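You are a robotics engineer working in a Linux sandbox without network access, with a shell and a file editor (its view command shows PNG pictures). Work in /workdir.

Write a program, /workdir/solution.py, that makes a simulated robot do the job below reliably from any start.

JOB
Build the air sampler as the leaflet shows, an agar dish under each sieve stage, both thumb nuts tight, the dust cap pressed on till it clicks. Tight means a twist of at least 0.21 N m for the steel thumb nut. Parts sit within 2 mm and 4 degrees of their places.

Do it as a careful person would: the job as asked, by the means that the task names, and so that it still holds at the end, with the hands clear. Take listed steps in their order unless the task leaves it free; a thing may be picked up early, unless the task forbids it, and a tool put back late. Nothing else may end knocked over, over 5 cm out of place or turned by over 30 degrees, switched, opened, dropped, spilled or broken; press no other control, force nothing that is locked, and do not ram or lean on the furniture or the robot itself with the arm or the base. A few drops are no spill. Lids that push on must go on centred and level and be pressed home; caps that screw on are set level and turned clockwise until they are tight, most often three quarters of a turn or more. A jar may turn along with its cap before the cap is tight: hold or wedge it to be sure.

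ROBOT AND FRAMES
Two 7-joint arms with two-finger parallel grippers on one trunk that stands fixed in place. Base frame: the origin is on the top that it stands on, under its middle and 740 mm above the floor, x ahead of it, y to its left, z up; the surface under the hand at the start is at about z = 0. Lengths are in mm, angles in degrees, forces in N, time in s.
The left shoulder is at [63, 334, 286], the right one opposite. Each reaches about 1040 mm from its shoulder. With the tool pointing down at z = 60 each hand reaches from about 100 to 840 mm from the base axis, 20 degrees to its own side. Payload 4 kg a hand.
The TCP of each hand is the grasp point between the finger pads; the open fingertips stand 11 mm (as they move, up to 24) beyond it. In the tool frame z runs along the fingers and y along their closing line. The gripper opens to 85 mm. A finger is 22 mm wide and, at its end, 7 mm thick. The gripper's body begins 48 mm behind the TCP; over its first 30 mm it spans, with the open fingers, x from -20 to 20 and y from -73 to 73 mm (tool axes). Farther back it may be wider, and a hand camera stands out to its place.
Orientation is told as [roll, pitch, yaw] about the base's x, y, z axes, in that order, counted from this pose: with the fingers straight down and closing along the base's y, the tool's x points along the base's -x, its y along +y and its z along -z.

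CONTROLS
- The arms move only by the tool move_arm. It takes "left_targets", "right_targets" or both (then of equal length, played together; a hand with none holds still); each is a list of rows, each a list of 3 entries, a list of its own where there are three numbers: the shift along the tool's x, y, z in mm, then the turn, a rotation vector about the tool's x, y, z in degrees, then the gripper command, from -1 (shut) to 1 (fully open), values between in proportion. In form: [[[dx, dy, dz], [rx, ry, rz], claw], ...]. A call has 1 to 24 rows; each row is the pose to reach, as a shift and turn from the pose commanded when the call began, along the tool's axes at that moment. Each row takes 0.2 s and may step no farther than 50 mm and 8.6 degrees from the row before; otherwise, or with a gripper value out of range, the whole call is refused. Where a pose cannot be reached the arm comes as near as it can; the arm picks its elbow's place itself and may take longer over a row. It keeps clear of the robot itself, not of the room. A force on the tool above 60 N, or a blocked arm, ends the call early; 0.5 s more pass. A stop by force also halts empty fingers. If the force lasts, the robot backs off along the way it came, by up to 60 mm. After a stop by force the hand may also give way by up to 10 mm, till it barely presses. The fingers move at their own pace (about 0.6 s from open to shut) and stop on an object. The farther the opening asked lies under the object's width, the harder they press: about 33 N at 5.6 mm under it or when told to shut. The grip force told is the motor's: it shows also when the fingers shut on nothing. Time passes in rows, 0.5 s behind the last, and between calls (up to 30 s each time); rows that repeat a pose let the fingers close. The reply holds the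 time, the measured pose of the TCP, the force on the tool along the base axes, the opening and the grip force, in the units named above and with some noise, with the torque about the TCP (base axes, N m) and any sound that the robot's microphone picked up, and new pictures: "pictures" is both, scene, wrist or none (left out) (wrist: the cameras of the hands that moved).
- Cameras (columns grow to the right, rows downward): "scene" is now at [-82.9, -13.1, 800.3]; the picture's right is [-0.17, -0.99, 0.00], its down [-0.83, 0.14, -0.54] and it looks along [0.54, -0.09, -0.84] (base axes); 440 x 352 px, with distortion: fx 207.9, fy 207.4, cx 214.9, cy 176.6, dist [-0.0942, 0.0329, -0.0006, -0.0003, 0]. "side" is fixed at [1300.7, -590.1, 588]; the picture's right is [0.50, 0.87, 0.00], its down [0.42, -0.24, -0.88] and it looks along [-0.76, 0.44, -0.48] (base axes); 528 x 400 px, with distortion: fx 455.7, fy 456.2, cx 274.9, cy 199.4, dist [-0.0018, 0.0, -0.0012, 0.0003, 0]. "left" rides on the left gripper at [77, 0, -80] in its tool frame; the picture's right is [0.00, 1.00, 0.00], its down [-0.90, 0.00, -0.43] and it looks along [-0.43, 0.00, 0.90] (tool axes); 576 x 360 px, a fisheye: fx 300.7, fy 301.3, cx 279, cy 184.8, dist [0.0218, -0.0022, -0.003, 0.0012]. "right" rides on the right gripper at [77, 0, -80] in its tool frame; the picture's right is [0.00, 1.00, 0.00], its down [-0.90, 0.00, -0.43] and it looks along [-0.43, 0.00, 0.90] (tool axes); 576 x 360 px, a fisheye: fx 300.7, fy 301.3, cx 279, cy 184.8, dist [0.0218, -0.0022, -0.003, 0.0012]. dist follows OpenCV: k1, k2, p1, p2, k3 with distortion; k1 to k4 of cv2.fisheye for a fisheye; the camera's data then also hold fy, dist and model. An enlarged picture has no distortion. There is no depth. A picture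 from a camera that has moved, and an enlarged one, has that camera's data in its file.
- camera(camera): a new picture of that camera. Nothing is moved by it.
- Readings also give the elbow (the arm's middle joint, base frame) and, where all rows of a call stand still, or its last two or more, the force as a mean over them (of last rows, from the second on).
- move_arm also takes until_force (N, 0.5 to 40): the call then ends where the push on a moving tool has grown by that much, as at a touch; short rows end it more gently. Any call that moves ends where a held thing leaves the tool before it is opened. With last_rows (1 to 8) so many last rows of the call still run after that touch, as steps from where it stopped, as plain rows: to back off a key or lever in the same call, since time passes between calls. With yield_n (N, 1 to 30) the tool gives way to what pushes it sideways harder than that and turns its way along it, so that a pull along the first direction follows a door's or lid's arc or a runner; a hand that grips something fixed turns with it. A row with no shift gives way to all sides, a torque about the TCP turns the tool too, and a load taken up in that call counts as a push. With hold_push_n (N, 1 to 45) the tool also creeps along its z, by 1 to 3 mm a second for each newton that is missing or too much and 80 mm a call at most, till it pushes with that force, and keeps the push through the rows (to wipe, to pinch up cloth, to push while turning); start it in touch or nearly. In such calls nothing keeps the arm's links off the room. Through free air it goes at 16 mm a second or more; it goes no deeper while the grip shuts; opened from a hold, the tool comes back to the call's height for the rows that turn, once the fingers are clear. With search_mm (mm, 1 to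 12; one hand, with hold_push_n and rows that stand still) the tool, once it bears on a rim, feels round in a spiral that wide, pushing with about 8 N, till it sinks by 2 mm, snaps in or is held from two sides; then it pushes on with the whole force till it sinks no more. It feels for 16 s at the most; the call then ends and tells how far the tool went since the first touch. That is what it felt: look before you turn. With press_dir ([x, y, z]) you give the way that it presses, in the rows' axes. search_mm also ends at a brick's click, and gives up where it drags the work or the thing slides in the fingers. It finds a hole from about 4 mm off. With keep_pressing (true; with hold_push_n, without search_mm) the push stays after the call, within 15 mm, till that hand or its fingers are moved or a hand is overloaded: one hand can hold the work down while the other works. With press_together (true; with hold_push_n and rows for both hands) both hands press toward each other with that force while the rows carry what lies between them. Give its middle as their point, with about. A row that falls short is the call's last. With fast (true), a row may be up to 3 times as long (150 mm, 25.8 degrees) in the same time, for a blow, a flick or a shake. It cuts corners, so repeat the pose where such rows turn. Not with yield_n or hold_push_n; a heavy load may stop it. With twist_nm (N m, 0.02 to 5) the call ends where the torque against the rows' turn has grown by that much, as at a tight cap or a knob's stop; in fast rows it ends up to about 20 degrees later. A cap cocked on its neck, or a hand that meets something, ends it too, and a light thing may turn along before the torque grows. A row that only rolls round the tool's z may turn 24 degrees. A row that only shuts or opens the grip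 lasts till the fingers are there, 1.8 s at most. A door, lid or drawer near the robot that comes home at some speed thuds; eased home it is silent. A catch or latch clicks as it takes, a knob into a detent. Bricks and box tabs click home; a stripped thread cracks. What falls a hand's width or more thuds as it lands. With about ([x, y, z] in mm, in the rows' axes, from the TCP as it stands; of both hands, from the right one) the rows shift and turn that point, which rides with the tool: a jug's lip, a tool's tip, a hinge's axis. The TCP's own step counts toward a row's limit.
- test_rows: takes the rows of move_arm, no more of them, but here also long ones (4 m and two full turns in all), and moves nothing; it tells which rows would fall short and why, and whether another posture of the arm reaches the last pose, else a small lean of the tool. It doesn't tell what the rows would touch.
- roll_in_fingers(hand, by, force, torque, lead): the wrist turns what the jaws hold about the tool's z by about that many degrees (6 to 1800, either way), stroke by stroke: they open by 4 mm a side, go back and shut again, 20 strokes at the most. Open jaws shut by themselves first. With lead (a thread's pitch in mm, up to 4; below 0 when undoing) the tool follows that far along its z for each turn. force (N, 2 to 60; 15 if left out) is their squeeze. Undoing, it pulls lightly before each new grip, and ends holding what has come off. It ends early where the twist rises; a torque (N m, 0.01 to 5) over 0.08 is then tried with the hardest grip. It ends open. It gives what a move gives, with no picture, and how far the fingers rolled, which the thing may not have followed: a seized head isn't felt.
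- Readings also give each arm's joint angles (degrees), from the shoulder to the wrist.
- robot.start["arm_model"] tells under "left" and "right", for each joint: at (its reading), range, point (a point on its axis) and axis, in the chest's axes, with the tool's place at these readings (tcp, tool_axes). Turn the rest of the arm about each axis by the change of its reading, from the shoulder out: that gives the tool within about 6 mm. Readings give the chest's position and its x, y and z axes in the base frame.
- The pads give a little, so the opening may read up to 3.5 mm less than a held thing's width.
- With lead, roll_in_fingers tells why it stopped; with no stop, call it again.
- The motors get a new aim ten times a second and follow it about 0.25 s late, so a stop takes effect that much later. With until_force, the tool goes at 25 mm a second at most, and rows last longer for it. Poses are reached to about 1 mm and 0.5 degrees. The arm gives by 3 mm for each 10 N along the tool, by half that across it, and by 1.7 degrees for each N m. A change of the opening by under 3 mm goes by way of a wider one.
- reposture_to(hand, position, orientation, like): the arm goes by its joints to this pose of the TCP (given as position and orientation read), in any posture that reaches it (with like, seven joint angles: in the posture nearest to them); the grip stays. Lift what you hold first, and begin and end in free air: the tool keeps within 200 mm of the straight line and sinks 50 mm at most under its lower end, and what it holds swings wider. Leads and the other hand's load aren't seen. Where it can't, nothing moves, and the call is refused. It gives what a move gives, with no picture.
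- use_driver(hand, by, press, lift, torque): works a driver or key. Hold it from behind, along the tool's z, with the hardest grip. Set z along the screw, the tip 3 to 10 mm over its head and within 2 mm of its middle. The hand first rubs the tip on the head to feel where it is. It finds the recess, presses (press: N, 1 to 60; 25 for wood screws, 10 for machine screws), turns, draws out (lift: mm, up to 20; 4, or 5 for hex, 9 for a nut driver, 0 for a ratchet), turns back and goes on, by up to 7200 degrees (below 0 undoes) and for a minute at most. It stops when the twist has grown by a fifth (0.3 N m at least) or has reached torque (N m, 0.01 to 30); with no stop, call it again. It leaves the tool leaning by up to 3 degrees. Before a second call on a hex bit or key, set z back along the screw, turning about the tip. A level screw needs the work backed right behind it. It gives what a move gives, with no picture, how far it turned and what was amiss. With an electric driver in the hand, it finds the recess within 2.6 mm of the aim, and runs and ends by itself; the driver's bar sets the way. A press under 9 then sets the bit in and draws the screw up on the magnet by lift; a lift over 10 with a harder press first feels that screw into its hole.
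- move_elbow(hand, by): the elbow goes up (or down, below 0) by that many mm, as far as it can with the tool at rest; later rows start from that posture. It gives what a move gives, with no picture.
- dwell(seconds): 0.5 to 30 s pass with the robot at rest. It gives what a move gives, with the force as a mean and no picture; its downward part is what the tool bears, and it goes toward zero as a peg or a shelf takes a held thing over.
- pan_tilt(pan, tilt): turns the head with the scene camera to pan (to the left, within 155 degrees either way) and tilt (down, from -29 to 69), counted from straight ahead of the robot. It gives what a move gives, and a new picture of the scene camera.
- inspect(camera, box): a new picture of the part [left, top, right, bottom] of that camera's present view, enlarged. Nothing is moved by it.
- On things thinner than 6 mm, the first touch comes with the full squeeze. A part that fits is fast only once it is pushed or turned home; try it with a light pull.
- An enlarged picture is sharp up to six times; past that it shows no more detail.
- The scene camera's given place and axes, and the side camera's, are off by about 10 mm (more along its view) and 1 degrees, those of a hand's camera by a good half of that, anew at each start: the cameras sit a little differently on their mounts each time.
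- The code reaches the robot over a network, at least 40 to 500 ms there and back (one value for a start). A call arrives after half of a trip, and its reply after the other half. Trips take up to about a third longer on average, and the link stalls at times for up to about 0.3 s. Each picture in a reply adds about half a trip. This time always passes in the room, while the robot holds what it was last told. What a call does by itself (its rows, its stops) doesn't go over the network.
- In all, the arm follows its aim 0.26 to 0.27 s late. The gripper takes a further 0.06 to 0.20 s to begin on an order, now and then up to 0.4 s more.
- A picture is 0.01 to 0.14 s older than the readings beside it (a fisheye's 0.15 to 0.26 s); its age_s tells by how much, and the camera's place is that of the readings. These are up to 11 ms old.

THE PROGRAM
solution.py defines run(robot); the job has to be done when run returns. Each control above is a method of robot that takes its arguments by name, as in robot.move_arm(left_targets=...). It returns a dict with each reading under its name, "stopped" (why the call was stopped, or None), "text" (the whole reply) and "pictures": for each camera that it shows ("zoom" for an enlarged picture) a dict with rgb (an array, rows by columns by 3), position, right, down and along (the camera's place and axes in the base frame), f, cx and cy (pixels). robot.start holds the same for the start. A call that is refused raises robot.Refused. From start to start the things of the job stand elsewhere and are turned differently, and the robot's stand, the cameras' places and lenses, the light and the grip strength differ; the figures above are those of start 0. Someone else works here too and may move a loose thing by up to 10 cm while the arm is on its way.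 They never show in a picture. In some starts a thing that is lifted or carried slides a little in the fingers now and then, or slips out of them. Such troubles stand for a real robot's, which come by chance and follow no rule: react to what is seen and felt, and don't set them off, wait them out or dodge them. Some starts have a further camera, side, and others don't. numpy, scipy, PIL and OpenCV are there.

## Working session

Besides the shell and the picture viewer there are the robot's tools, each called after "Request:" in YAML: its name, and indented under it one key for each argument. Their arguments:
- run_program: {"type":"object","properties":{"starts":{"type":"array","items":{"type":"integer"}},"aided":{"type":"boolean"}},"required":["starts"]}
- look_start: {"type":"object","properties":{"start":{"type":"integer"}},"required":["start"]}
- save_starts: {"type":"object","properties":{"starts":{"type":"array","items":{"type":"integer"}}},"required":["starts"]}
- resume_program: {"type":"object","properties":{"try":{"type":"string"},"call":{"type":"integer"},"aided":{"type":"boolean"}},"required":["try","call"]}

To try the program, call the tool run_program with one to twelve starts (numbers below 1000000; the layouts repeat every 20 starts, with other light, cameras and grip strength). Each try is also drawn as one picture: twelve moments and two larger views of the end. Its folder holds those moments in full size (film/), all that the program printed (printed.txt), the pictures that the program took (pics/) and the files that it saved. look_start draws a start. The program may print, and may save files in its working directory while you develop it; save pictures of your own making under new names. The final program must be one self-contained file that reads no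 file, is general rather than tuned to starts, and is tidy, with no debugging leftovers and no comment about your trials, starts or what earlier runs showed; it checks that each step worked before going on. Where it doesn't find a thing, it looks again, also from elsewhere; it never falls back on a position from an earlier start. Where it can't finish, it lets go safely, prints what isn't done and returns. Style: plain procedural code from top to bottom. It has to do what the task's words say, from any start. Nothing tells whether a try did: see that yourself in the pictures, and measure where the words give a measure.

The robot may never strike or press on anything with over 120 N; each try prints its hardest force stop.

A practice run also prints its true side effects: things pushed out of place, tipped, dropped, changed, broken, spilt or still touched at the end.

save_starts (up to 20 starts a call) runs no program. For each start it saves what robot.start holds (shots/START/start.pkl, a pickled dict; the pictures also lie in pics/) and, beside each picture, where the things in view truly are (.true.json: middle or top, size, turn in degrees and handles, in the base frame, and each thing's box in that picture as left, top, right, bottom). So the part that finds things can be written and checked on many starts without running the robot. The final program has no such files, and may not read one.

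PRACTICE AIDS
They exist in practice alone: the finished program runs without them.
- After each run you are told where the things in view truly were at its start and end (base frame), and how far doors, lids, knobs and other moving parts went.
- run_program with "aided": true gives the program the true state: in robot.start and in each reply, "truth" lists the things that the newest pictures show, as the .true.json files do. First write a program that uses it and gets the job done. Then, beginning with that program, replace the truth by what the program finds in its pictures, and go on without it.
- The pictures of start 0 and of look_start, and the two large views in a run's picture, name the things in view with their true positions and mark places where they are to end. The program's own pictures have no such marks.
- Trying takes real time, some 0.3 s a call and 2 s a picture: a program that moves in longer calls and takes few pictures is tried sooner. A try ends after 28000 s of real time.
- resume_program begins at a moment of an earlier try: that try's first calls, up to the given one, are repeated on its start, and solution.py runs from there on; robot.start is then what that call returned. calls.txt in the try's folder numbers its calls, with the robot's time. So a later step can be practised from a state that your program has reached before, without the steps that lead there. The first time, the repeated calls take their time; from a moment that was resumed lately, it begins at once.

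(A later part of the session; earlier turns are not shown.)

Request:
run_program:
  starts: [41,53,58,67,62,63,66,68,77,55,73,78]
  aided: true

```text
start 41: the program ran to its end; ended at 1812 s after 869 calls; force stops 0; side effects: none; picture: runs/028_start41/film.png
truly, at the start (base frame, mm): agar dish middle [363.0, 75.0, 7.0], turned -43.0 degrees; blue sieve stage middle [320.0, -4.0, 13.0], turned -147.0 degrees; agar dish middle [267.0, 181.0, 7.0], turned 97.0 degrees; green sieve stage middle [56.0, 211.0, 13.0], turned 31.0 degrees; agar dish middle [225.0, 380.0, 7.0], turned 91.0 degrees; yellow sieve stage middle [237.0, -330.0, 13.0], turned -53.0 degrees; agar dish middle [208.0, 479.0, 7.0], turned 54.0 degrees; orange sieve stage middle [343.0, -232.0, 13.0], turned -94.0 degrees; agar dish middle [365.0, 401.0, 7.0], turned 85.0 degrees; red sieve stage middle [157.0, -238.0, 13.0], turned -29.0 degrees; inlet cone middle [299.0, 373.0, 28.0], turned -180.0 degrees; black yoke middle [127.0, -89.0, 5.0], turned 152.0 degrees; steel thumb nut middle [106.0, 96.0, 8.0], turned 73.0 degrees; steel thumb nut middle [284.0, 79.0, 8.0], turned -21.0 degrees; white dust cap middle [139.0, 206.0, 8.0], turned -135.0 degrees
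truly, at the end (base frame, mm): agar dish middle [185.0, 51.0, 37.0], turned -44.0 degrees; blue sieve stage middle [185.0, 50.0, 43.0], turned -143.0 degrees; agar dish middle [185.0, 50.0, 79.0], turned 75.0 degrees; green sieve stage middle [185.0, 49.0, 64.0], turned 65.0 degrees; agar dish middle [185.0, 49.0, 58.0], turned 2.0 degrees; yellow sieve stage middle [185.0, 50.0, 85.0], turned -34.0 degrees; agar dish middle [185.0, 51.0, 121.0], turned -46.0 degrees; orange sieve stage middle [185.0, 50.0, 106.0], turned -64.0 degrees; agar dish middle [185.0, 50.0, 100.0], turned 25.0 degrees; red sieve stage middle [185.0, 50.0, 127.0], turned -80.0 degrees; inlet cone middle [185.0, 50.0, 163.0], turned 158.0 degrees; black yoke middle [185.0, 50.0, 171.0], turned -90.0 degrees; steel thumb nut middle [185.0, 115.0, 183.0], turned 45.0 degrees; steel thumb nut middle [185.0, -15.0, 183.0], turned 102.0 degrees; white dust cap middle [185.0, 50.0, 187.0], turned -74.0 degrees
28.23] up [-0.1 -0.1] sup 0.56 true- [-1.11  0.3   0.43  0.  ]
#861 t1796 settle err [ 0.33  0.08  0.07 -0.02  0.  ]
   #862 t1800.8 move_arm {'until_force': 17.0} stop:  p [186.3, 51.4, 206.0] F [-0.6, -2.6, 15.7] T [-0.05, 0.0, -0.01] w 24.0 {'heard': 'snap'}
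#864 t1803 pressed True True off [ 0.13  0.5  -1.14]
#867 t1806 locate cap True [186.26  49.58 179.    50.3 ] sup 0.7 true- [-1.26  0.42  0.    0.  ]
#867 t1806 CHECKPOINT cap
#867 t1806 CHECKPOINT RECOVER
#869 t1812 END
cpu 237 rss 408

start 53: the program ran to its end; ended at 473 s after 161 calls; force stops 0; side effects: none; picture: runs/028_start53/film.png
truly, at the start (base frame, mm): agar dish middle [133.0, -5.0, 7.0], turned -137.0 degrees; blue sieve stage middle [319.0, -345.0, 13.0], turned -151.0 degrees; agar dish middle [305.0, -180.0, 7.0], turned -125.0 degrees; green sieve stage middle [101.0, -209.0, 13.0], turned -143.0 degrees; agar dish middle [183.0, 260.0, 7.0], turned 158.0 degrees; yellow sieve stage middle [143.0, -567.0, 13.0], turned -42.0 degrees; agar dish middle [168.0, 343.0, 7.0], turned 118.0 degrees; orange sieve stage middle [164.0, -353.0, 13.0], turned 145.0 degrees; agar dish middle [173.0, 68.0, 7.0], turned 153.0 degrees; red sieve stage middle [243.0, -467.0, 13.0], turned 147.0 degrees; inlet cone middle [390.0, -148.0, 28.0], turned -104.0 degrees; black yoke middle [40.0, 162.0, 5.0], turned 69.0 degrees; steel thumb nut middle [339.0, -76.0, 8.0], turned -154.0 degrees; steel thumb nut middle [274.0, -73.0, 8.0], turned -43.0 degrees; white dust cap middle [320.0, 80.0, 8.0], turned -62.0 degrees
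truly, at the end (base frame, mm): agar dish middle [133.0, -5.0, 7.0], turned -137.0 degrees; blue sieve stage middle [223.0, -367.0, 13.0], turned -9.0 degrees; agar dish middle [185.0, -150.0, 37.0], turned -154.0 degrees; green sieve stage middle [101.0, -209.0, 13.0], turned -143.0 degrees; agar dish middle [183.0, 260.0, 7.0], turned 158.0 degrees; yellow sieve stage middle [143.0, -567.0, 13.0], turned -42.0 degrees; agar dish middle [168.0, 343.0, 7.0], turned 118.0 degrees; orange sieve stage middle [159.0, -352.0, 13.0], turned 145.0 degrees; agar dish middle [173.0, 68.0, 7.0], turned 153.0 degrees; red sieve stage middle [243.0, -467.0, 13.0], turned 147.0 degrees; inlet cone middle [390.0, -148.0, 28.0], turned -104.0 degrees; black yoke middle [40.0, 162.0, 5.0], turned 69.0 degrees; steel thumb nut middle [339.0, -76.0, 8.0], turned -154.0 degrees; steel thumb nut middle [274.0, -73.0, 8.0], turned -43.0 degrees; white dust cap middle [320.0, 80.0, 8.0], turned -62.0 degrees
26. -371.] 125 15 missing 
#157 t460 locate blue False [ 225.78 -370.81    0.      0.  ] sup 0.25 true- [-2.78  3.81  0.    0.  ]
the blue is not where it was
Not done: fit the blue, fit the dish, fit the green, fit the dish, fit the yellow, fit the dish, fit the orange, fit the dish, fit the red, fit the cone, fit the yoke, fit the nut, fit the nut, tighten nut 1, tighten nut 2, tighten nut 1, fit the cap, press the cap till it clicks
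#157 t460 CHECKPOINT RECOVER
#161 t473 END
cpu 149 rss 600

start 58: the program ran to its end; ended at 1546 s after 585 calls; force stops 0; side effects: none; picture: runs/028_start58/film.png
truly, at the start (base frame, mm): agar dish middle [392.0, -40.0, 7.0], turned 143.0 degrees; blue sieve stage middle [362.0, -338.0, 13.0], turned -25.0 degrees; agar dish middle [358.0, 360.0, 7.0], turned -73.0 degrees; green sieve stage middle [78.0, -151.0, 13.0], turned 51.0 degrees; agar dish middle [308.0, 211.0, 7.0], turned 169.0 degrees; yellow sieve stage middle [233.0, -279.0, 13.0], turned -112.0 degrees; agar dish middle [323.0, 72.0, 7.0], turned -31.0 degrees; orange sieve stage middle [242.0, 87.0, 13.0], turned 158.0 degrees; agar dish middle [170.0, 390.0, 7.0], turned 112.0 degrees; red sieve stage middle [353.0, -234.0, 13.0], turned 20.0 degrees; inlet cone middle [271.0, -93.0, 28.0], turned 58.0 degrees; black yoke middle [126.0, 135.0, 5.0], turned 114.0 degrees; steel thumb nut middle [119.0, -4.0, 8.0], turned 1.0 degrees; steel thumb nut middle [5.0, 192.0, 8.0], turned 50.0 degrees; white dust cap middle [365.0, 160.0, 8.0], turned -115.0 degrees
truly, at the end (base frame, mm): agar dish middle [185.0, -51.0, 58.0], turned 143.0 degrees; blue sieve stage middle [185.0, -50.0, 43.0], turned -9.0 degrees; agar dish middle [185.0, -50.0, 121.0], turned -133.0 degrees; green sieve stage middle [185.0, -50.0, 64.0], turned 151.0 degrees; agar dish middle [185.0, -50.0, 79.0], turned 149.0 degrees; yellow sieve stage middle [185.0, -50.0, 85.0], turned -92.0 degrees; agar dish middle [185.0, -50.0, 37.0], turned -51.0 degrees; orange sieve stage middle [185.0, -50.0, 106.0], turned 58.0 degrees; agar dish middle [185.0, -51.0, 100.0], turned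 -177.0 degrees; red sieve stage middle [185.0, -51.0, 127.0], turned 30.0 degrees; inlet cone middle [186.0, -51.0, 163.0], turned 58.0 degrees; black yoke middle [185.0, -51.0, 171.0], turned 90.0 degrees; steel thumb nut middle [185.0, 15.0, 183.0], turned -135.0 degrees; steel thumb nut middle [185.0, -115.0, 183.0], turned 20.0 degrees; white dust cap middle [186.0, -51.0, 187.0], turned -134.0 degrees
ttle err [ 0.4  -0.04  0.2   0.18  0.1 ]
   #580 t1535.9 move_arm {'until_force': 17.0} stop: stopped in row 21 (left hand): the force on the tool changed by as much as  p [186.8, -52.3, 206.4] F [0.1, 0.0, 0.7] T [-0.03, -0.03, -0.03] w 24.0 {'heard': 'snap'}
#580 t1536 pressed True True off [ 0.76 -0.63  0.2 ]
#583 t1539 locate cap True [186.04 -50.94 179.   -49.7 ] sup 0.69 true- [-0.04 -0.06  0.    0.  ]
#583 t1539 CHECKPOINT cap
#583 t1539 CHECKPOINT RECOVER
#585 t1546 END
cpu 218 rss 408

start 67: the program ran to its end; ended at 1857 s after 751 calls; force stops 0; side effects: none; picture: runs/028_start67/film.png
truly, at the start (base frame, mm): agar dish middle [384.0, -64.0, 7.0], turned 138.0 degrees; blue sieve stage middle [247.0, -342.0, 13.0], turned -104.0 degrees; agar dish middle [316.0, -39.0, 7.0], turned -110.0 degrees; green sieve stage middle [355.0, -294.0, 13.0], turned -34.0 degrees; agar dish middle [267.0, 249.0, 7.0], turned 67.0 degrees; yellow sieve stage middle [258.0, -114.0, 13.0], turned 105.0 degrees; agar dish middle [260.0, 142.0, 7.0], turned 151.0 degrees; orange sieve stage middle [84.0, -136.0, 13.0], turned -3.0 degrees; agar dish middle [144.0, 518.0, 7.0], turned -166.0 degrees; red sieve stage middle [158.0, -232.0, 13.0], turned -5.0 degrees; inlet cone middle [365.0, 414.0, 28.0], turned -163.0 degrees;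 black yoke middle [59.0, 151.0, 5.0], turned -142.0 degrees; steel thumb nut middle [280.0, 438.0, 8.0], turned 153.0 degrees; steel thumb nut middle [172.0, 266.0, 8.0], turned 128.0 degrees; white dust cap middle [367.0, 149.0, 8.0], turned -128.0 degrees
truly, at the end (base frame, mm): agar dish middle [185.0, 51.0, 100.0], turned 141.0 degrees; blue sieve stage middle [185.0, 50.0, 43.0], turned -64.0 degrees; agar dish middle [185.0, 50.0, 58.0], turned -80.0 degrees; green sieve stage middle [185.0, 50.0, 64.0], turned 7.0 degrees; agar dish middle [185.0, 50.0, 79.0], turned 47.0 degrees; yellow sieve stage middle [185.0, 51.0, 85.0], turned 105.0 degrees; agar dish middle [185.0, 50.0, 37.0], turned -180.0 degrees; orange sieve stage middle [186.0, 50.0, 106.0], turned 17.0 degrees; agar dish middle [185.0, 51.0, 121.0], turned -48.0 degrees; red sieve stage middle [186.0, 51.0, 127.0], turned -75.0 degrees; inlet cone middle [186.0, 51.0, 163.0], turned 127.0 degrees; black yoke middle [186.0, 50.0, 171.0], turned -90.0 degrees; steel thumb nut middle [185.0, -15.0, 183.0], turned -131.0 degrees; steel thumb nut middle [185.0, 115.0, 183.0], turned -97.0 degrees; white dust cap middle [186.0, 51.0, 187.0], turned -136.0 degrees
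40 settle err [ 0.14 -0.02 -0.6  -0.09  0.  ]
   #745 t1844.8 move_arm {'until_force': 17.0} stop: stopped in row 21 (right hand): the force on the tool changed by as much as p [186.1, 50.8, 205.7] F [0.4, -0.4, -0.1] T [0.01, 0.01, -0.01] w 23.2 {'heard': 'snap'}
#745 t1845 pressed True True off [ 0.27  1.04 -0.4 ]
#748 t1848 locate cap True [185.61  50.46 179.    50.4 ] sup 0.72 true- [0.39 0.54 0.   0.  ]
#748 t1848 CHECKPOINT cap
#748 t1848 CHECKPOINT RECOVER
#751 t1857 END
cpu 228 rss 408

start 62: the program ran to its end; ended at 1391 s after 599 calls; force stops 0; side effects: none; picture: runs/028_start62/film.png
truly, at the start (base frame, mm): agar dish middle [577.0, -356.0, 7.0], turned -169.0 degrees; blue sieve stage middle [297.0, -212.0, 13.0], turned -157.0 degrees; agar dish middle [991.0, -329.0, 7.0], turned 67.0 degrees; green sieve stage middle [450.0, -315.0, 13.0], turned 81.0 degrees; agar dish middle [524.0, -276.0, 7.0], turned 162.0 degrees; yellow sieve stage middle [176.0, -348.0, 13.0], turned 31.0 degrees; agar dish middle [663.0, -90.0, 7.0], turned -171.0 degrees; orange sieve stage middle [175.0, -112.0, 13.0], turned -167.0 degrees; agar dish middle [845.0, -359.0, 7.0], turned 159.0 degrees; red sieve stage middle [521.0, -108.0, 13.0], turned -118.0 degrees; inlet cone middle [695.0, -193.0, 28.0], turned -114.0 degrees; black yoke middle [866.0, 5.0, 5.0], turned -177.0 degrees; steel thumb nut middle [790.0, -255.0, 8.0], turned -59.0 degrees; steel thumb nut middle [648.0, -354.0, 8.0], turned 134.0 degrees; white dust cap middle [699.0, -358.0, 8.0], turned 24.0 degrees; sampler leaflet middle [521.0, 155.0, 133.0], turned -14.0 degrees
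truly, at the end (base frame, mm): agar dish middle [550.0, -185.0, 79.0], turned -129.0 degrees; blue sieve stage middle [550.0, -185.0, 43.0], turned -149.0 degrees; agar dish middle [550.0, -185.0, 121.0], turned -163.0 degrees; green sieve stage middle [550.0, -185.0, 64.0], turned 120.0 degrees; agar dish middle [550.0, -185.0, 37.0], turned -58.0 degrees; yellow sieve stage middle [550.0, -186.0, 85.0], turned 74.0 degrees; agar dish middle [549.0, -185.0, 58.0], turned -161.0 degrees; orange sieve stage middle [550.0, -185.0, 106.0], turned 89.0 degrees; agar dish middle [550.0, -186.0, 100.0], turned -161.0 degrees; red sieve stage middle [550.0, -185.0, 127.0], turned -158.0 degrees; inlet cone middle [550.0, -185.0, 163.0], turned -104.0 degrees; black yoke middle [550.0, -185.0, 171.0], turned 180.0 degrees; steel thumb nut middle [485.0, -185.0, 183.0], turned 29.0 degrees; steel thumb nut middle [615.0, -185.0, 183.0], turned -134.0 degrees; white dust cap middle [550.0, -185.0, 187.0], turned 76.0 degrees; sampler leaflet middle [521.0, 155.0, 133.0], turned -14.0 degrees
.4 ] up [0.  0.1] sup 0.48 true- [-0.25 -0.58  0.3   0.  ]
#587 t1369 settle err [ 0.27  0.04  0.   -0.07  0.1 ]
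   #588 t1374.0 move_arm {'until_force': 17.0} stop:  p [549.7, -184.9, 206.4] F [-1.4, -2.1, 15.0] T [-0.05, 0.12, -0.02] w 23.0 {'heard': 'snap'}
#591 t1377 pressed True True off [0.67 0.24 0.1 ]
#594 t1380 locate cap True [ 550.13 -184.16  179.     39.9 ] sup 0.7 true- [-0.13 -0.84  0.    0.  ]
#594 t1380 CHECKPOINT cap
#594 t1380 CHECKPOINT RECOVER
#599 t1391 END
cpu 165 rss 363

start 63: the program ran to its end; ended at 4461 s after 1536 calls; force stops 0; side effects: none; picture: runs/028_start63/film.png
truly, at the start (base frame, mm): agar dish middle [824.0, -187.0, 7.0], turned 24.0 degrees; blue sieve stage middle [201.0, -340.0, 13.0], turned 53.0 degrees; agar dish middle [677.0, -180.0, 7.0], turned 120.0 degrees; green sieve stage middle [162.0, -215.0, 13.0], turned 43.0 degrees; agar dish middle [744.0, -277.0, 7.0], turned -95.0 degrees; yellow sieve stage middle [307.0, -148.0, 13.0], turned -114.0 degrees; agar dish middle [493.0, -372.0, 7.0], turned 116.0 degrees; orange sieve stage middle [581.0, -336.0, 13.0], turned 141.0 degrees; agar dish middle [899.0, -216.0, 7.0], turned -63.0 degrees; red sieve stage middle [260.0, -19.0, 13.0], turned -56.0 degrees; inlet cone middle [418.0, -29.0, 28.0], turned -98.0 degrees; black yoke middle [885.0, -323.0, 5.0], turned -177.0 degrees; steel thumb nut middle [690.0, -323.0, 8.0], turned -36.0 degrees; steel thumb nut middle [438.0, -117.0, 8.0], turned 171.0 degrees; white dust cap middle [660.0, -55.0, 8.0], turned 77.0 degrees; sampler leaflet middle [471.0, 168.0, 133.0], turned 11.0 degrees
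truly, at the end (base frame, mm): agar dish middle [450.0, -184.0, 79.0], turned 64.0 degrees; blue sieve stage middle [450.0, -184.0, 43.0], turned 91.0 degrees; agar dish middle [451.0, -185.0, 100.0], turned 173.0 degrees; green sieve stage middle [450.0, -184.0, 64.0], turned 65.0 degrees; agar dish middle [450.0, -184.0, 58.0], turned -55.0 degrees; yellow sieve stage middle [450.0, -185.0, 85.0], turned 121.0 degrees; agar dish middle [450.0, -185.0, 37.0], turned 165.0 degrees; orange sieve stage middle [450.0, -185.0, 106.0], turned -167.0 degrees; agar dish middle [450.0, -185.0, 121.0], turned -34.0 degrees; red sieve stage middle [450.0, -185.0, 127.0], turned 74.0 degrees; inlet cone middle [450.0, -185.0, 163.0], turned -98.0 degrees; black yoke middle [450.0, -186.0, 171.0], turned 180.0 degrees; steel thumb nut middle [385.0, -185.0, 183.0], turned 69.0 degrees; steel thumb nut middle [515.0, -185.0, 183.0], turned 160.0 degrees; white dust cap middle [610.0, -88.0, 8.0], turned -168.0 degrees; sampler leaflet middle [471.0, 168.0, 133.0], turned 11.0 degrees
0 15 missing ['cap']
no clear way for the right hand
no clear way for the right hand
no clear way for the right hand
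no cap is to be seen
Not done: fit the cap, press the cap till it clicks
#1524 t4408 CHECKPOINT RECOVER
no clear way for the right hand
#1528 t4445 CHECKPOINT RECOVER
#1530 t4450 CHECKPOINT RECOVER
no clear way for the right hand
#1532 t4453 CHECKPOINT RECOVER
#1534 t4458 CHECKPOINT RECOVER
no clear way for the right hand
Not done: park the hands
#1536 t4461 END
cpu 1217 rss 515

start 66: the program ran to its end; ended at 1490 s after 566 calls; force stops 0; side effects: none; picture: runs/028_start66/film.png
truly, at the start (base frame, mm): agar dish middle [836.0, -241.0, 7.0], turned 124.0 degrees; blue sieve stage middle [418.0, -281.0, 13.0], turned -85.0 degrees; agar dish middle [651.0, -235.0, 7.0], turned -101.0 degrees; green sieve stage middle [419.0, -41.0, 13.0], turned 110.0 degrees; agar dish middle [495.0, -340.0, 7.0], turned 108.0 degrees; yellow sieve stage middle [143.0, -173.0, 13.0], turned -75.0 degrees; agar dish middle [414.0, -380.0, 7.0], turned 1.0 degrees; orange sieve stage middle [300.0, -360.0, 13.0], turned -80.0 degrees; agar dish middle [812.0, -83.0, 7.0], turned -108.0 degrees; red sieve stage middle [302.0, -164.0, 13.0], turned -71.0 degrees; inlet cone middle [594.0, -25.0, 28.0], turned -112.0 degrees; black yoke middle [722.0, -4.0, 5.0], turned -116.0 degrees; steel thumb nut middle [714.0, -364.0, 8.0], turned -131.0 degrees; steel thumb nut middle [554.0, -274.0, 8.0], turned -57.0 degrees; white dust cap middle [556.0, -106.0, 8.0], turned -99.0 degrees; sampler leaflet middle [422.0, 207.0, 133.0], turned -15.0 degrees
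truly, at the end (base frame, mm): agar dish middle [451.0, -185.0, 121.0], turned 151.0 degrees; blue sieve stage middle [450.0, -185.0, 43.0], turned 55.0 degrees; agar dish middle [450.0, -185.0, 79.0], turned -71.0 degrees; green sieve stage middle [450.0, -185.0, 64.0], turned 110.0 degrees; agar dish middle [450.0, -186.0, 37.0], turned 148.0 degrees; yellow sieve stage middle [450.0, -185.0, 85.0], turned -99.0 degrees; agar dish middle [451.0, -185.0, 58.0], turned 51.0 degrees; orange sieve stage middle [451.0, -185.0, 106.0], turned 83.0 degrees; agar dish middle [451.0, -185.0, 100.0], turned -90.0 degrees; red sieve stage middle [450.0, -185.0, 127.0], turned 169.0 degrees; inlet cone middle [451.0, -185.0, 163.0], turned -102.0 degrees; black yoke middle [451.0, -185.0, 171.0], turned -180.0 degrees; steel thumb nut middle [385.0, -185.0, 183.0], turned -28.0 degrees; steel thumb nut middle [515.0, -185.0, 183.0], turned 73.0 degrees; white dust cap middle [451.0, -185.0, 187.0], turned -101.0 degrees; sampler leaflet middle [422.0, 207.0, 133.0], turned -15.0 degrees
ettle err [ 0.27 -0.2   0.    0.29  0.2 ]
   #558 t1473.3 move_arm {'until_force': 17.0} stop: stopped in row 21 (right hand): the force on the tool changed by as much as p [450.3, -185.6, 205.1] F [0.4, -0.2, 1.3] T [-0.01, 0.02, 0.0] w 23.6 {'heard': 'snap'}
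#558 t1473 pressed True True off [ 1.03  0.42 -0.2 ]
#561 t1477 locate cap True [ 450.32 -185.03  179.     40.  ] sup 0.68 true- [0.68 0.03 0.   0.  ]
#561 t1477 CHECKPOINT cap
#561 t1477 CHECKPOINT RECOVER
#566 t1490 END
cpu 154 rss 362

start 68: the program ran to its end; ended at 1363 s after 553 calls; force stops 0; side effects: none; picture: runs/028_start68/film.png
truly, at the start (base frame, mm): agar dish middle [625.0, -84.0, 7.0], turned -72.0 degrees; blue sieve stage middle [232.0, -371.0, 13.0], turned -178.0 degrees; agar dish middle [422.0, -378.0, 7.0], turned 177.0 degrees; green sieve stage middle [299.0, -170.0, 13.0], turned 180.0 degrees; agar dish middle [598.0, -230.0, 7.0], turned -149.0 degrees; yellow sieve stage middle [229.0, -256.0, 13.0], turned 147.0 degrees; agar dish middle [437.0, -288.0, 7.0], turned -169.0 degrees; orange sieve stage middle [352.0, -365.0, 13.0], turned -172.0 degrees; agar dish middle [788.0, -341.0, 7.0], turned -23.0 degrees; red sieve stage middle [203.0, -106.0, 13.0], turned 53.0 degrees; inlet cone middle [571.0, -315.0, 28.0], turned 12.0 degrees; black yoke middle [434.0, -39.0, 5.0], turned -147.0 degrees; steel thumb nut middle [776.0, -277.0, 8.0], turned 74.0 degrees; steel thumb nut middle [889.0, -110.0, 8.0], turned -27.0 degrees; white dust cap middle [687.0, -3.0, 8.0], turned 85.0 degrees; sampler leaflet middle [444.0, 200.0, 133.0], turned -8.0 degrees
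truly, at the end (base frame, mm): agar dish middle [450.0, -185.0, 100.0], turned -53.0 degrees; blue sieve stage middle [450.0, -185.0, 43.0], turned -133.0 degrees; agar dish middle [451.0, -185.0, 79.0], turned -132.0 degrees; green sieve stage middle [450.0, -185.0, 64.0], turned 40.0 degrees; agar dish middle [450.0, -185.0, 58.0], turned -139.0 degrees; yellow sieve stage middle [450.0, -185.0, 85.0], turned 173.0 degrees; agar dish middle [450.0, -186.0, 37.0], turned 162.0 degrees; orange sieve stage middle [450.0, -185.0, 106.0], turned -122.0 degrees; agar dish middle [450.0, -185.0, 121.0], turned 65.0 degrees; red sieve stage middle [450.0, -185.0, 127.0], turned 33.0 degrees; inlet cone middle [450.0, -185.0, 163.0], turned 52.0 degrees; black yoke middle [451.0, -185.0, 171.0], turned -180.0 degrees; steel thumb nut middle [515.0, -185.0, 183.0], turned 172.0 degrees; steel thumb nut middle [385.0, -185.0, 183.0], turned 63.0 degrees; white dust cap middle [450.0, -185.0, 187.0], turned 95.0 degrees; sampler leaflet middle [444.0, 200.0, 133.0], turned -8.0 degrees
ttle err [-0.24  1.01 -0.6   0.12  0.1 ]
   #545 t1348.4 move_arm {'until_force': 17.0} stop: stopped in row 21 (right hand): the force on the tool changed by as much as p [450.0, -184.4, 206.6] F [1.1, -0.4, 1.0] T [0.0, -0.04, -0.02] w 24.1 {'heard': 'snap'}
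#545 t1348 pressed True True off [ 0.4  0.7 -0.6]
#548 t1351 locate cap True [ 449.75 -183.79  179.     39.9 ] sup 0.7 true- [ 0.25 -1.21  0.    0.  ]
#548 t1351 CHECKPOINT cap
#548 t1351 CHECKPOINT RECOVER
#553 t1362 END
cpu 144 rss 374

start 77: the program ran to its end; ended at 1650 s after 664 calls; force stops 0; side effects: none; picture: runs/028_start77/film.png
truly, at the start (base frame, mm): agar dish middle [963.0, -322.0, 7.0], turned -38.0 degrees; blue sieve stage middle [204.0, -294.0, 13.0], turned 142.0 degrees; agar dish middle [846.0, -128.0, 7.0], turned 89.0 degrees; green sieve stage middle [433.0, -77.0, 13.0], turned 55.0 degrees; agar dish middle [786.0, -246.0, 7.0], turned 131.0 degrees; yellow sieve stage middle [463.0, -296.0, 13.0], turned -29.0 degrees; agar dish middle [758.0, -316.0, 7.0], turned 55.0 degrees; orange sieve stage middle [402.0, -171.0, 13.0], turned 40.0 degrees; agar dish middle [651.0, -313.0, 7.0], turned -132.0 degrees; red sieve stage middle [268.0, -176.0, 13.0], turned -171.0 degrees; inlet cone middle [561.0, -338.0, 28.0], turned -7.0 degrees; black yoke middle [698.0, -35.0, 5.0], turned -92.0 degrees; steel thumb nut middle [661.0, -153.0, 8.0], turned -105.0 degrees; steel thumb nut middle [756.0, -125.0, 8.0], turned -179.0 degrees; white dust cap middle [639.0, -380.0, 8.0], turned -44.0 degrees; sampler leaflet middle [422.0, 109.0, 133.0], turned 8.0 degrees
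truly, at the end (base frame, mm): agar dish middle [549.0, -184.0, 100.0], turned 97.0 degrees; blue sieve stage middle [550.0, -185.0, 43.0], turned 173.0 degrees; agar dish middle [549.0, -185.0, 121.0], turned 117.0 degrees; green sieve stage middle [550.0, -185.0, 64.0], turned 35.0 degrees; agar dish middle [550.0, -185.0, 79.0], turned 164.0 degrees; yellow sieve stage middle [550.0, -185.0, 85.0], turned 72.0 degrees; agar dish middle [550.0, -185.0, 58.0], turned 95.0 degrees; orange sieve stage middle [550.0, -185.0, 106.0], turned -88.0 degrees; agar dish middle [550.0, -185.0, 37.0], turned -132.0 degrees; red sieve stage middle [550.0, -186.0, 127.0], turned -173.0 degrees; inlet cone middle [550.0, -186.0, 163.0], turned 33.0 degrees; black yoke middle [551.0, -186.0, 171.0], turned 180.0 degrees; steel thumb nut middle [615.0, -185.0, 183.0], turned -171.0 degrees; steel thumb nut middle [485.0, -185.0, 183.0], turned -98.0 degrees; white dust cap middle [550.0, -186.0, 187.0], turned -3.0 degrees; sampler leaflet middle [422.0, 109.0, 133.0], turned 8.0 degrees
.6 ] up [0.  0.1] sup 0.49 true- [-0.75 -0.51 -0.5   0.  ]
#652 t1626 settle err [ 0.18  0.11  0.4  -0.29  0.  ]
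   #653 t1630.8 move_arm {'until_force': 17.0} stop:  p [550.5, -185.1, 206.8] F [-1.5, -1.4, 15.8] T [-0.03, 0.06, 0.01] w 23.5 {'heard': 'snap'}
#656 t1634 pressed True True off [0.59 0.14 0.2 ]
#659 t1638 locate cap True [ 550.51 -185.64  179.     40.1 ] sup 0.69 true- [-0.51 -0.36  0.    0.  ]
#659 t1638 CHECKPOINT cap
#659 t1638 CHECKPOINT RECOVER
#664 t1650 END
cpu 195 rss 361

start 55: the program ran to its end; ended at 1521 s after 733 calls; force stops 0; side effects: none; picture: runs/028_start55/film.png
truly, at the start (base frame, mm): agar dish middle [290.0, -350.0, 7.0], turned -149.0 degrees; blue sieve stage middle [151.0, -170.0, 13.0], turned -164.0 degrees; agar dish middle [324.0, -187.0, 7.0], turned 41.0 degrees; green sieve stage middle [396.0, 4.0, 13.0], turned 62.0 degrees; agar dish middle [587.0, -362.0, 7.0], turned -125.0 degrees; yellow sieve stage middle [33.0, -165.0, 13.0], turned -19.0 degrees; agar dish middle [365.0, -89.0, 7.0], turned 156.0 degrees; orange sieve stage middle [123.0, -64.0, 13.0], turned 123.0 degrees; agar dish middle [630.0, -211.0, 7.0], turned 39.0 degrees; red sieve stage middle [194.0, -346.0, 13.0], turned -54.0 degrees; inlet cone middle [532.0, -64.0, 28.0], turned 123.0 degrees; black yoke middle [667.0, -106.0, 5.0], turned 154.0 degrees; steel thumb nut middle [764.0, -364.0, 8.0], turned 22.0 degrees; steel thumb nut middle [867.0, -337.0, 8.0], turned -119.0 degrees; white dust cap middle [404.0, -323.0, 8.0], turned -18.0 degrees; sampler leaflet middle [473.0, 201.0, 133.0], turned 14.0 degrees
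truly, at the end (base frame, mm): agar dish middle [450.0, -185.0, 121.0], turned 21.0 degrees; blue sieve stage middle [450.0, -185.0, 43.0], turned -179.0 degrees; agar dish middle [450.0, -185.0, 37.0], turned -98.0 degrees; green sieve stage middle [450.0, -185.0, 64.0], turned 42.0 degrees; agar dish middle [450.0, -186.0, 100.0], turned -84.0 degrees; yellow sieve stage middle [450.0, -185.0, 85.0], turned -42.0 degrees; agar dish middle [451.0, -185.0, 58.0], turned 116.0 degrees; orange sieve stage middle [450.0, -185.0, 106.0], turned 64.0 degrees; agar dish middle [451.0, -185.0, 79.0], turned 70.0 degrees; red sieve stage middle [450.0, -186.0, 127.0], turned -3.0 degrees; inlet cone middle [450.0, -185.0, 163.0], turned 134.0 degrees; black yoke middle [450.0, -185.0, 171.0], turned -180.0 degrees; steel thumb nut middle [515.0, -185.0, 183.0], turned 111.0 degrees; steel thumb nut middle [385.0, -185.0, 183.0], turned -12.0 degrees; white dust cap middle [450.0, -185.0, 187.0], turned 22.0 degrees; sampler leaflet middle [473.0, 201.0, 133.0], turned 14.0 degrees
 err [ 0.35 -0.25  0.7  -0.03  0.  ]
   #725 t1506.9 move_arm {'until_force': 17.0} stop: stopped in row 21 (right hand): the force on the tool changed by as much as p [451.1, -184.7, 206.8] F [0.2, 0.1, 0.7] T [0.01, -0.01, -0.04] w 23.9 {'heard': 'snap'}
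#725 t1507 pressed True True off [ 0.92  0.27 -0.1 ]
#728 t1510 locate cap True [ 450.16 -185.32  179.     40.4 ] sup 0.67 true- [-0.16  0.32  0.    0.  ]
#728 t1510 CHECKPOINT cap
#728 t1510 CHECKPOINT RECOVER
#733 t1521 END
cpu 161 rss 362

start 73: the program ran to its end; ended at 1271 s after 492 calls; force stops 0; side effects: none; picture: runs/028_start73/film.png
truly, at the start (base frame, mm): agar dish middle [133.0, -5.0, 7.0], turned -137.0 degrees; blue sieve stage middle [319.0, -345.0, 13.0], turned -151.0 degrees; agar dish middle [305.0, -180.0, 7.0], turned -125.0 degrees; green sieve stage middle [101.0, -209.0, 13.0], turned -143.0 degrees; agar dish middle [183.0, 260.0, 7.0], turned 158.0 degrees; yellow sieve stage middle [143.0, -567.0, 13.0], turned -42.0 degrees; agar dish middle [168.0, 343.0, 7.0], turned 118.0 degrees; orange sieve stage middle [164.0, -353.0, 13.0], turned 145.0 degrees; agar dish middle [173.0, 68.0, 7.0], turned 153.0 degrees; red sieve stage middle [243.0, -467.0, 13.0], turned 147.0 degrees; inlet cone middle [390.0, -148.0, 28.0], turned -104.0 degrees; black yoke middle [40.0, 162.0, 5.0], turned 69.0 degrees; steel thumb nut middle [339.0, -76.0, 8.0], turned -154.0 degrees; steel thumb nut middle [274.0, -73.0, 8.0], turned -43.0 degrees; white dust cap middle [320.0, 80.0, 8.0], turned -62.0 degrees
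truly, at the end (base frame, mm): agar dish middle [185.0, -151.0, 58.0], turned -46.0 degrees; blue sieve stage middle [185.0, -150.0, 43.0], turned -165.0 degrees; agar dish middle [185.0, -150.0, 37.0], turned -154.0 degrees; green sieve stage middle [185.0, -151.0, 64.0], turned 137.0 degrees; agar dish middle [185.0, -150.0, 100.0], turned -141.0 degrees; yellow sieve stage middle [185.0, -150.0, 85.0], turned -147.0 degrees; agar dish middle [185.0, -150.0, 121.0], turned -171.0 degrees; orange sieve stage middle [185.0, -150.0, 106.0], turned 84.0 degrees; agar dish middle [185.0, -151.0, 79.0], turned 173.0 degrees; red sieve stage middle [185.0, -151.0, 127.0], turned 22.0 degrees; inlet cone middle [185.0, -150.0, 163.0], turned -95.0 degrees; black yoke middle [186.0, -151.0, 171.0], turned -90.0 degrees; steel thumb nut middle [185.0, -85.0, 190.0], turned 82.0 degrees; steel thumb nut middle [305.0, -21.0, 8.0], turned -3.0 degrees; white dust cap middle [320.0, 80.0, 8.0], turned -62.0 degrees
5   0.  ]
the nut is not where it was
#486 t1256 CHECKPOINT RECOVER
#487 t1259 APPROACH nut left [306. -23.  27. 300.   0.] open 44 skew 0  merit 40.7
#488 t1259 stock left [306. -23.] 125 15 missing 
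#490 t1264 locate nut False [305.74 -22.66   0.     0.  ] sup 0.27 true- [-0.74  1.66  0.5   0.  ]
the nut is not where it was
Not done: fit the nut, tighten nut 1, tighten nut 2, tighten nut 1, fit the cap, press the cap till it clicks
#490 t1264 CHECKPOINT RECOVER
#492 t1271 END
cpu 283 rss 422

start 78: the program ran to its end; ended at 4214 s after 1188 calls; force stops 0; side effects: none; picture: runs/028_start78/film.png
truly, at the start (base frame, mm): agar dish middle [392.0, -40.0, 7.0], turned 143.0 degrees; blue sieve stage middle [362.0, -338.0, 13.0], turned -25.0 degrees; agar dish middle [358.0, 360.0, 7.0], turned -73.0 degrees; green sieve stage middle [78.0, -151.0, 13.0], turned 51.0 degrees; agar dish middle [308.0, 211.0, 7.0], turned 169.0 degrees; yellow sieve stage middle [233.0, -279.0, 13.0], turned -112.0 degrees; agar dish middle [323.0, 72.0, 7.0], turned -31.0 degrees; orange sieve stage middle [242.0, 87.0, 13.0], turned 158.0 degrees; agar dish middle [170.0, 390.0, 7.0], turned 112.0 degrees; red sieve stage middle [353.0, -234.0, 13.0], turned 20.0 degrees; inlet cone middle [271.0, -93.0, 28.0], turned 58.0 degrees; black yoke middle [126.0, 135.0, 5.0], turned 114.0 degrees; steel thumb nut middle [119.0, -4.0, 8.0], turned 1.0 degrees; steel thumb nut middle [5.0, 192.0, 8.0], turned 50.0 degrees; white dust cap middle [365.0, 160.0, 8.0], turned -115.0 degrees
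truly, at the end (base frame, mm): agar dish middle [186.0, -49.0, 58.0], turned 144.0 degrees; blue sieve stage middle [185.0, -50.0, 43.0], turned -8.0 degrees; agar dish middle [185.0, -50.0, 121.0], turned -132.0 degrees; green sieve stage middle [186.0, -50.0, 64.0], turned 151.0 degrees; agar dish middle [186.0, -51.0, 79.0], turned 149.0 degrees; yellow sieve stage middle [186.0, -50.0, 85.0], turned -92.0 degrees; agar dish middle [185.0, -50.0, 37.0], turned -51.0 degrees; orange sieve stage middle [186.0, -50.0, 106.0], turned 58.0 degrees; agar dish middle [185.0, -50.0, 100.0], turned -176.0 degrees; red sieve stage middle [186.0, -49.0, 127.0], turned 30.0 degrees; inlet cone middle [185.0, -49.0, 163.0], turned 58.0 degrees; black yoke middle [184.0, -49.0, 177.0], turned 90.0 degrees; steel thumb nut middle [119.0, -4.0, 8.0], turned 1.0 degrees; steel thumb nut middle [5.0, 192.0, 8.0], turned 50.0 degrees; white dust cap middle [365.0, 160.0, 8.0], turned -115.0 degrees
0.] 290 14 missing ['yoke']
#1181 t4180 stock right [ 760. -170.] 290 14 missing ['yoke']
#1183 t4188 stock right [ 760. -480.] 290 14 missing ['yoke']
#1185 t4196 stock right [1060. -170.] 290 14 missing ['yoke']
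#1187 t4204 stock right [1060. -480.] 290 14 missing ['yoke']
no yoke is to be seen
Not done: fit the yoke, fit the nut, fit the nut, tighten nut 1, tighten nut 2, tighten nut 1, fit the cap, press the cap till it clicks
#1187 t4204 CHECKPOINT RECOVER
#1188 t4214 END
cpu 1784 rss 564
```

```bash
cd /workdir; ls; ls runs | tail -30; cd dev; ls . src tmp; wc -l src/*.py; cat build.sh; cat ev.sh; cat sh.sh
```

```text
__pycache__
dev
pics
runs
shots
solution.py
start0
018_start43
018_start46
018_start47
018_start48
018_start50
018_start53
018_start55
018_start58
019_start39
020_start39
021_start41
022_start39
023_start39
024_start39
025_start22
025_start43
026_start43
027_start39
028_start41
028_start53
028_start55
028_start58
028_start62
028_start63
028_start66
028_start67
028_start68
028_start73
028_start77
028_start78
.:
__pycache__
build.sh
e_det.py
e_leaf.py
ev.sh
fake.py
grip.py
hooks.py
lm.py
m_left.png
m_right.png
m_scene.png
m_side.png
meas.py
meas2.py
meas3.py
meas4.py
mm.py
mont.py
ov.py
rect.py
sh.sh
sol.py
src
t_1.py
t_2.py
t_3.py
t_4.py
t_5.py
t_6.py
t_7.py
t_8.py
t_9.py
t_survey.py
tmp
top.py
tr.py
x004.npy
x004b.npy
xlib.py

src:
10_head.py
20_geom.py
30_move.py
40_see.py
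50_stock.py
60_handle.py
70_build.py
90_run.py

tmp:
ba.py
calls.py
col.pkl
cp.py
dbg.py
e1.py
e2.py
e3.py
e4.py
e5.py
e6.py
e7.py
e8.py
edit.py
names.py
q1.py
q10.py
q11.py
q12.py
q13.py
q14.py
q15.py
q16.py
q2.py
q3.py
q4.py
q5.py
q6.pkl
q6.py
q7.py
q8.py
q9.py
show1.py
show2.py
src_v1
strays.pkl
v.png
views.pkl
   91 src/10_head.py
  229 src/20_geom.py
  266 src/30_move.py
  382 src/40_see.py
  276 src/50_stock.py
  203 src/60_handle.py
  247 src/70_build.py
   58 src/90_run.py
 1752 total
#!/bin/bash
cd /workdir; cat dev/src/*.py > dev/sol.py; cat dev/sol.py ${1:+dev/hooks.py dev/$1} > solution.py; python3 -m py_compile solution.py && wc -l dev/sol.py; python3 -m pyflakes dev/sol.py 2>/dev/null
#!/bin/bash
# only the unusual events of runs
for d in "$@"; do echo "== $(basename $d)"; grep -v -E "TRUTH NEW.*[0-9][0-9]\.0\] tilt [01]$|settle err|stock |move_elbow|APPROACH|picked|CHECKPOINT|calib|leaflet \[|base \[|locate [a-z]+ True|lowered True|load \[|^ +#[0-9]+ t[0-9.]+ (move_arm \{'(until_force|hold_push_n': 4)|roll_in)|thread True|pressed True True|top nut" $d/printed.txt | sed -E 's/ +/ /g; s/\[ /[/g; s/ \]/]/g' | cut -c1-${W:-170} | uniq -c | sed -E 's/^ +1 //' | head -${N:-14}; done
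#!/bin/bash
# compact log
grep -v -E "settle err|stock .* 125|move_elbow|'until_force': 7.0} stop:  p" /workdir/runs/$1/printed.txt | sed -E 's/ +/ /g; s/\[ /[/g; s/ \]/]/g; s/stop: stopped in row [0-9]+ \((left|right) hand\): the force on the tool changed[^[]*p \[/STOP [/; s/move_arm //; s/until_force/uf/' | cut -c1-${2:-150}
```

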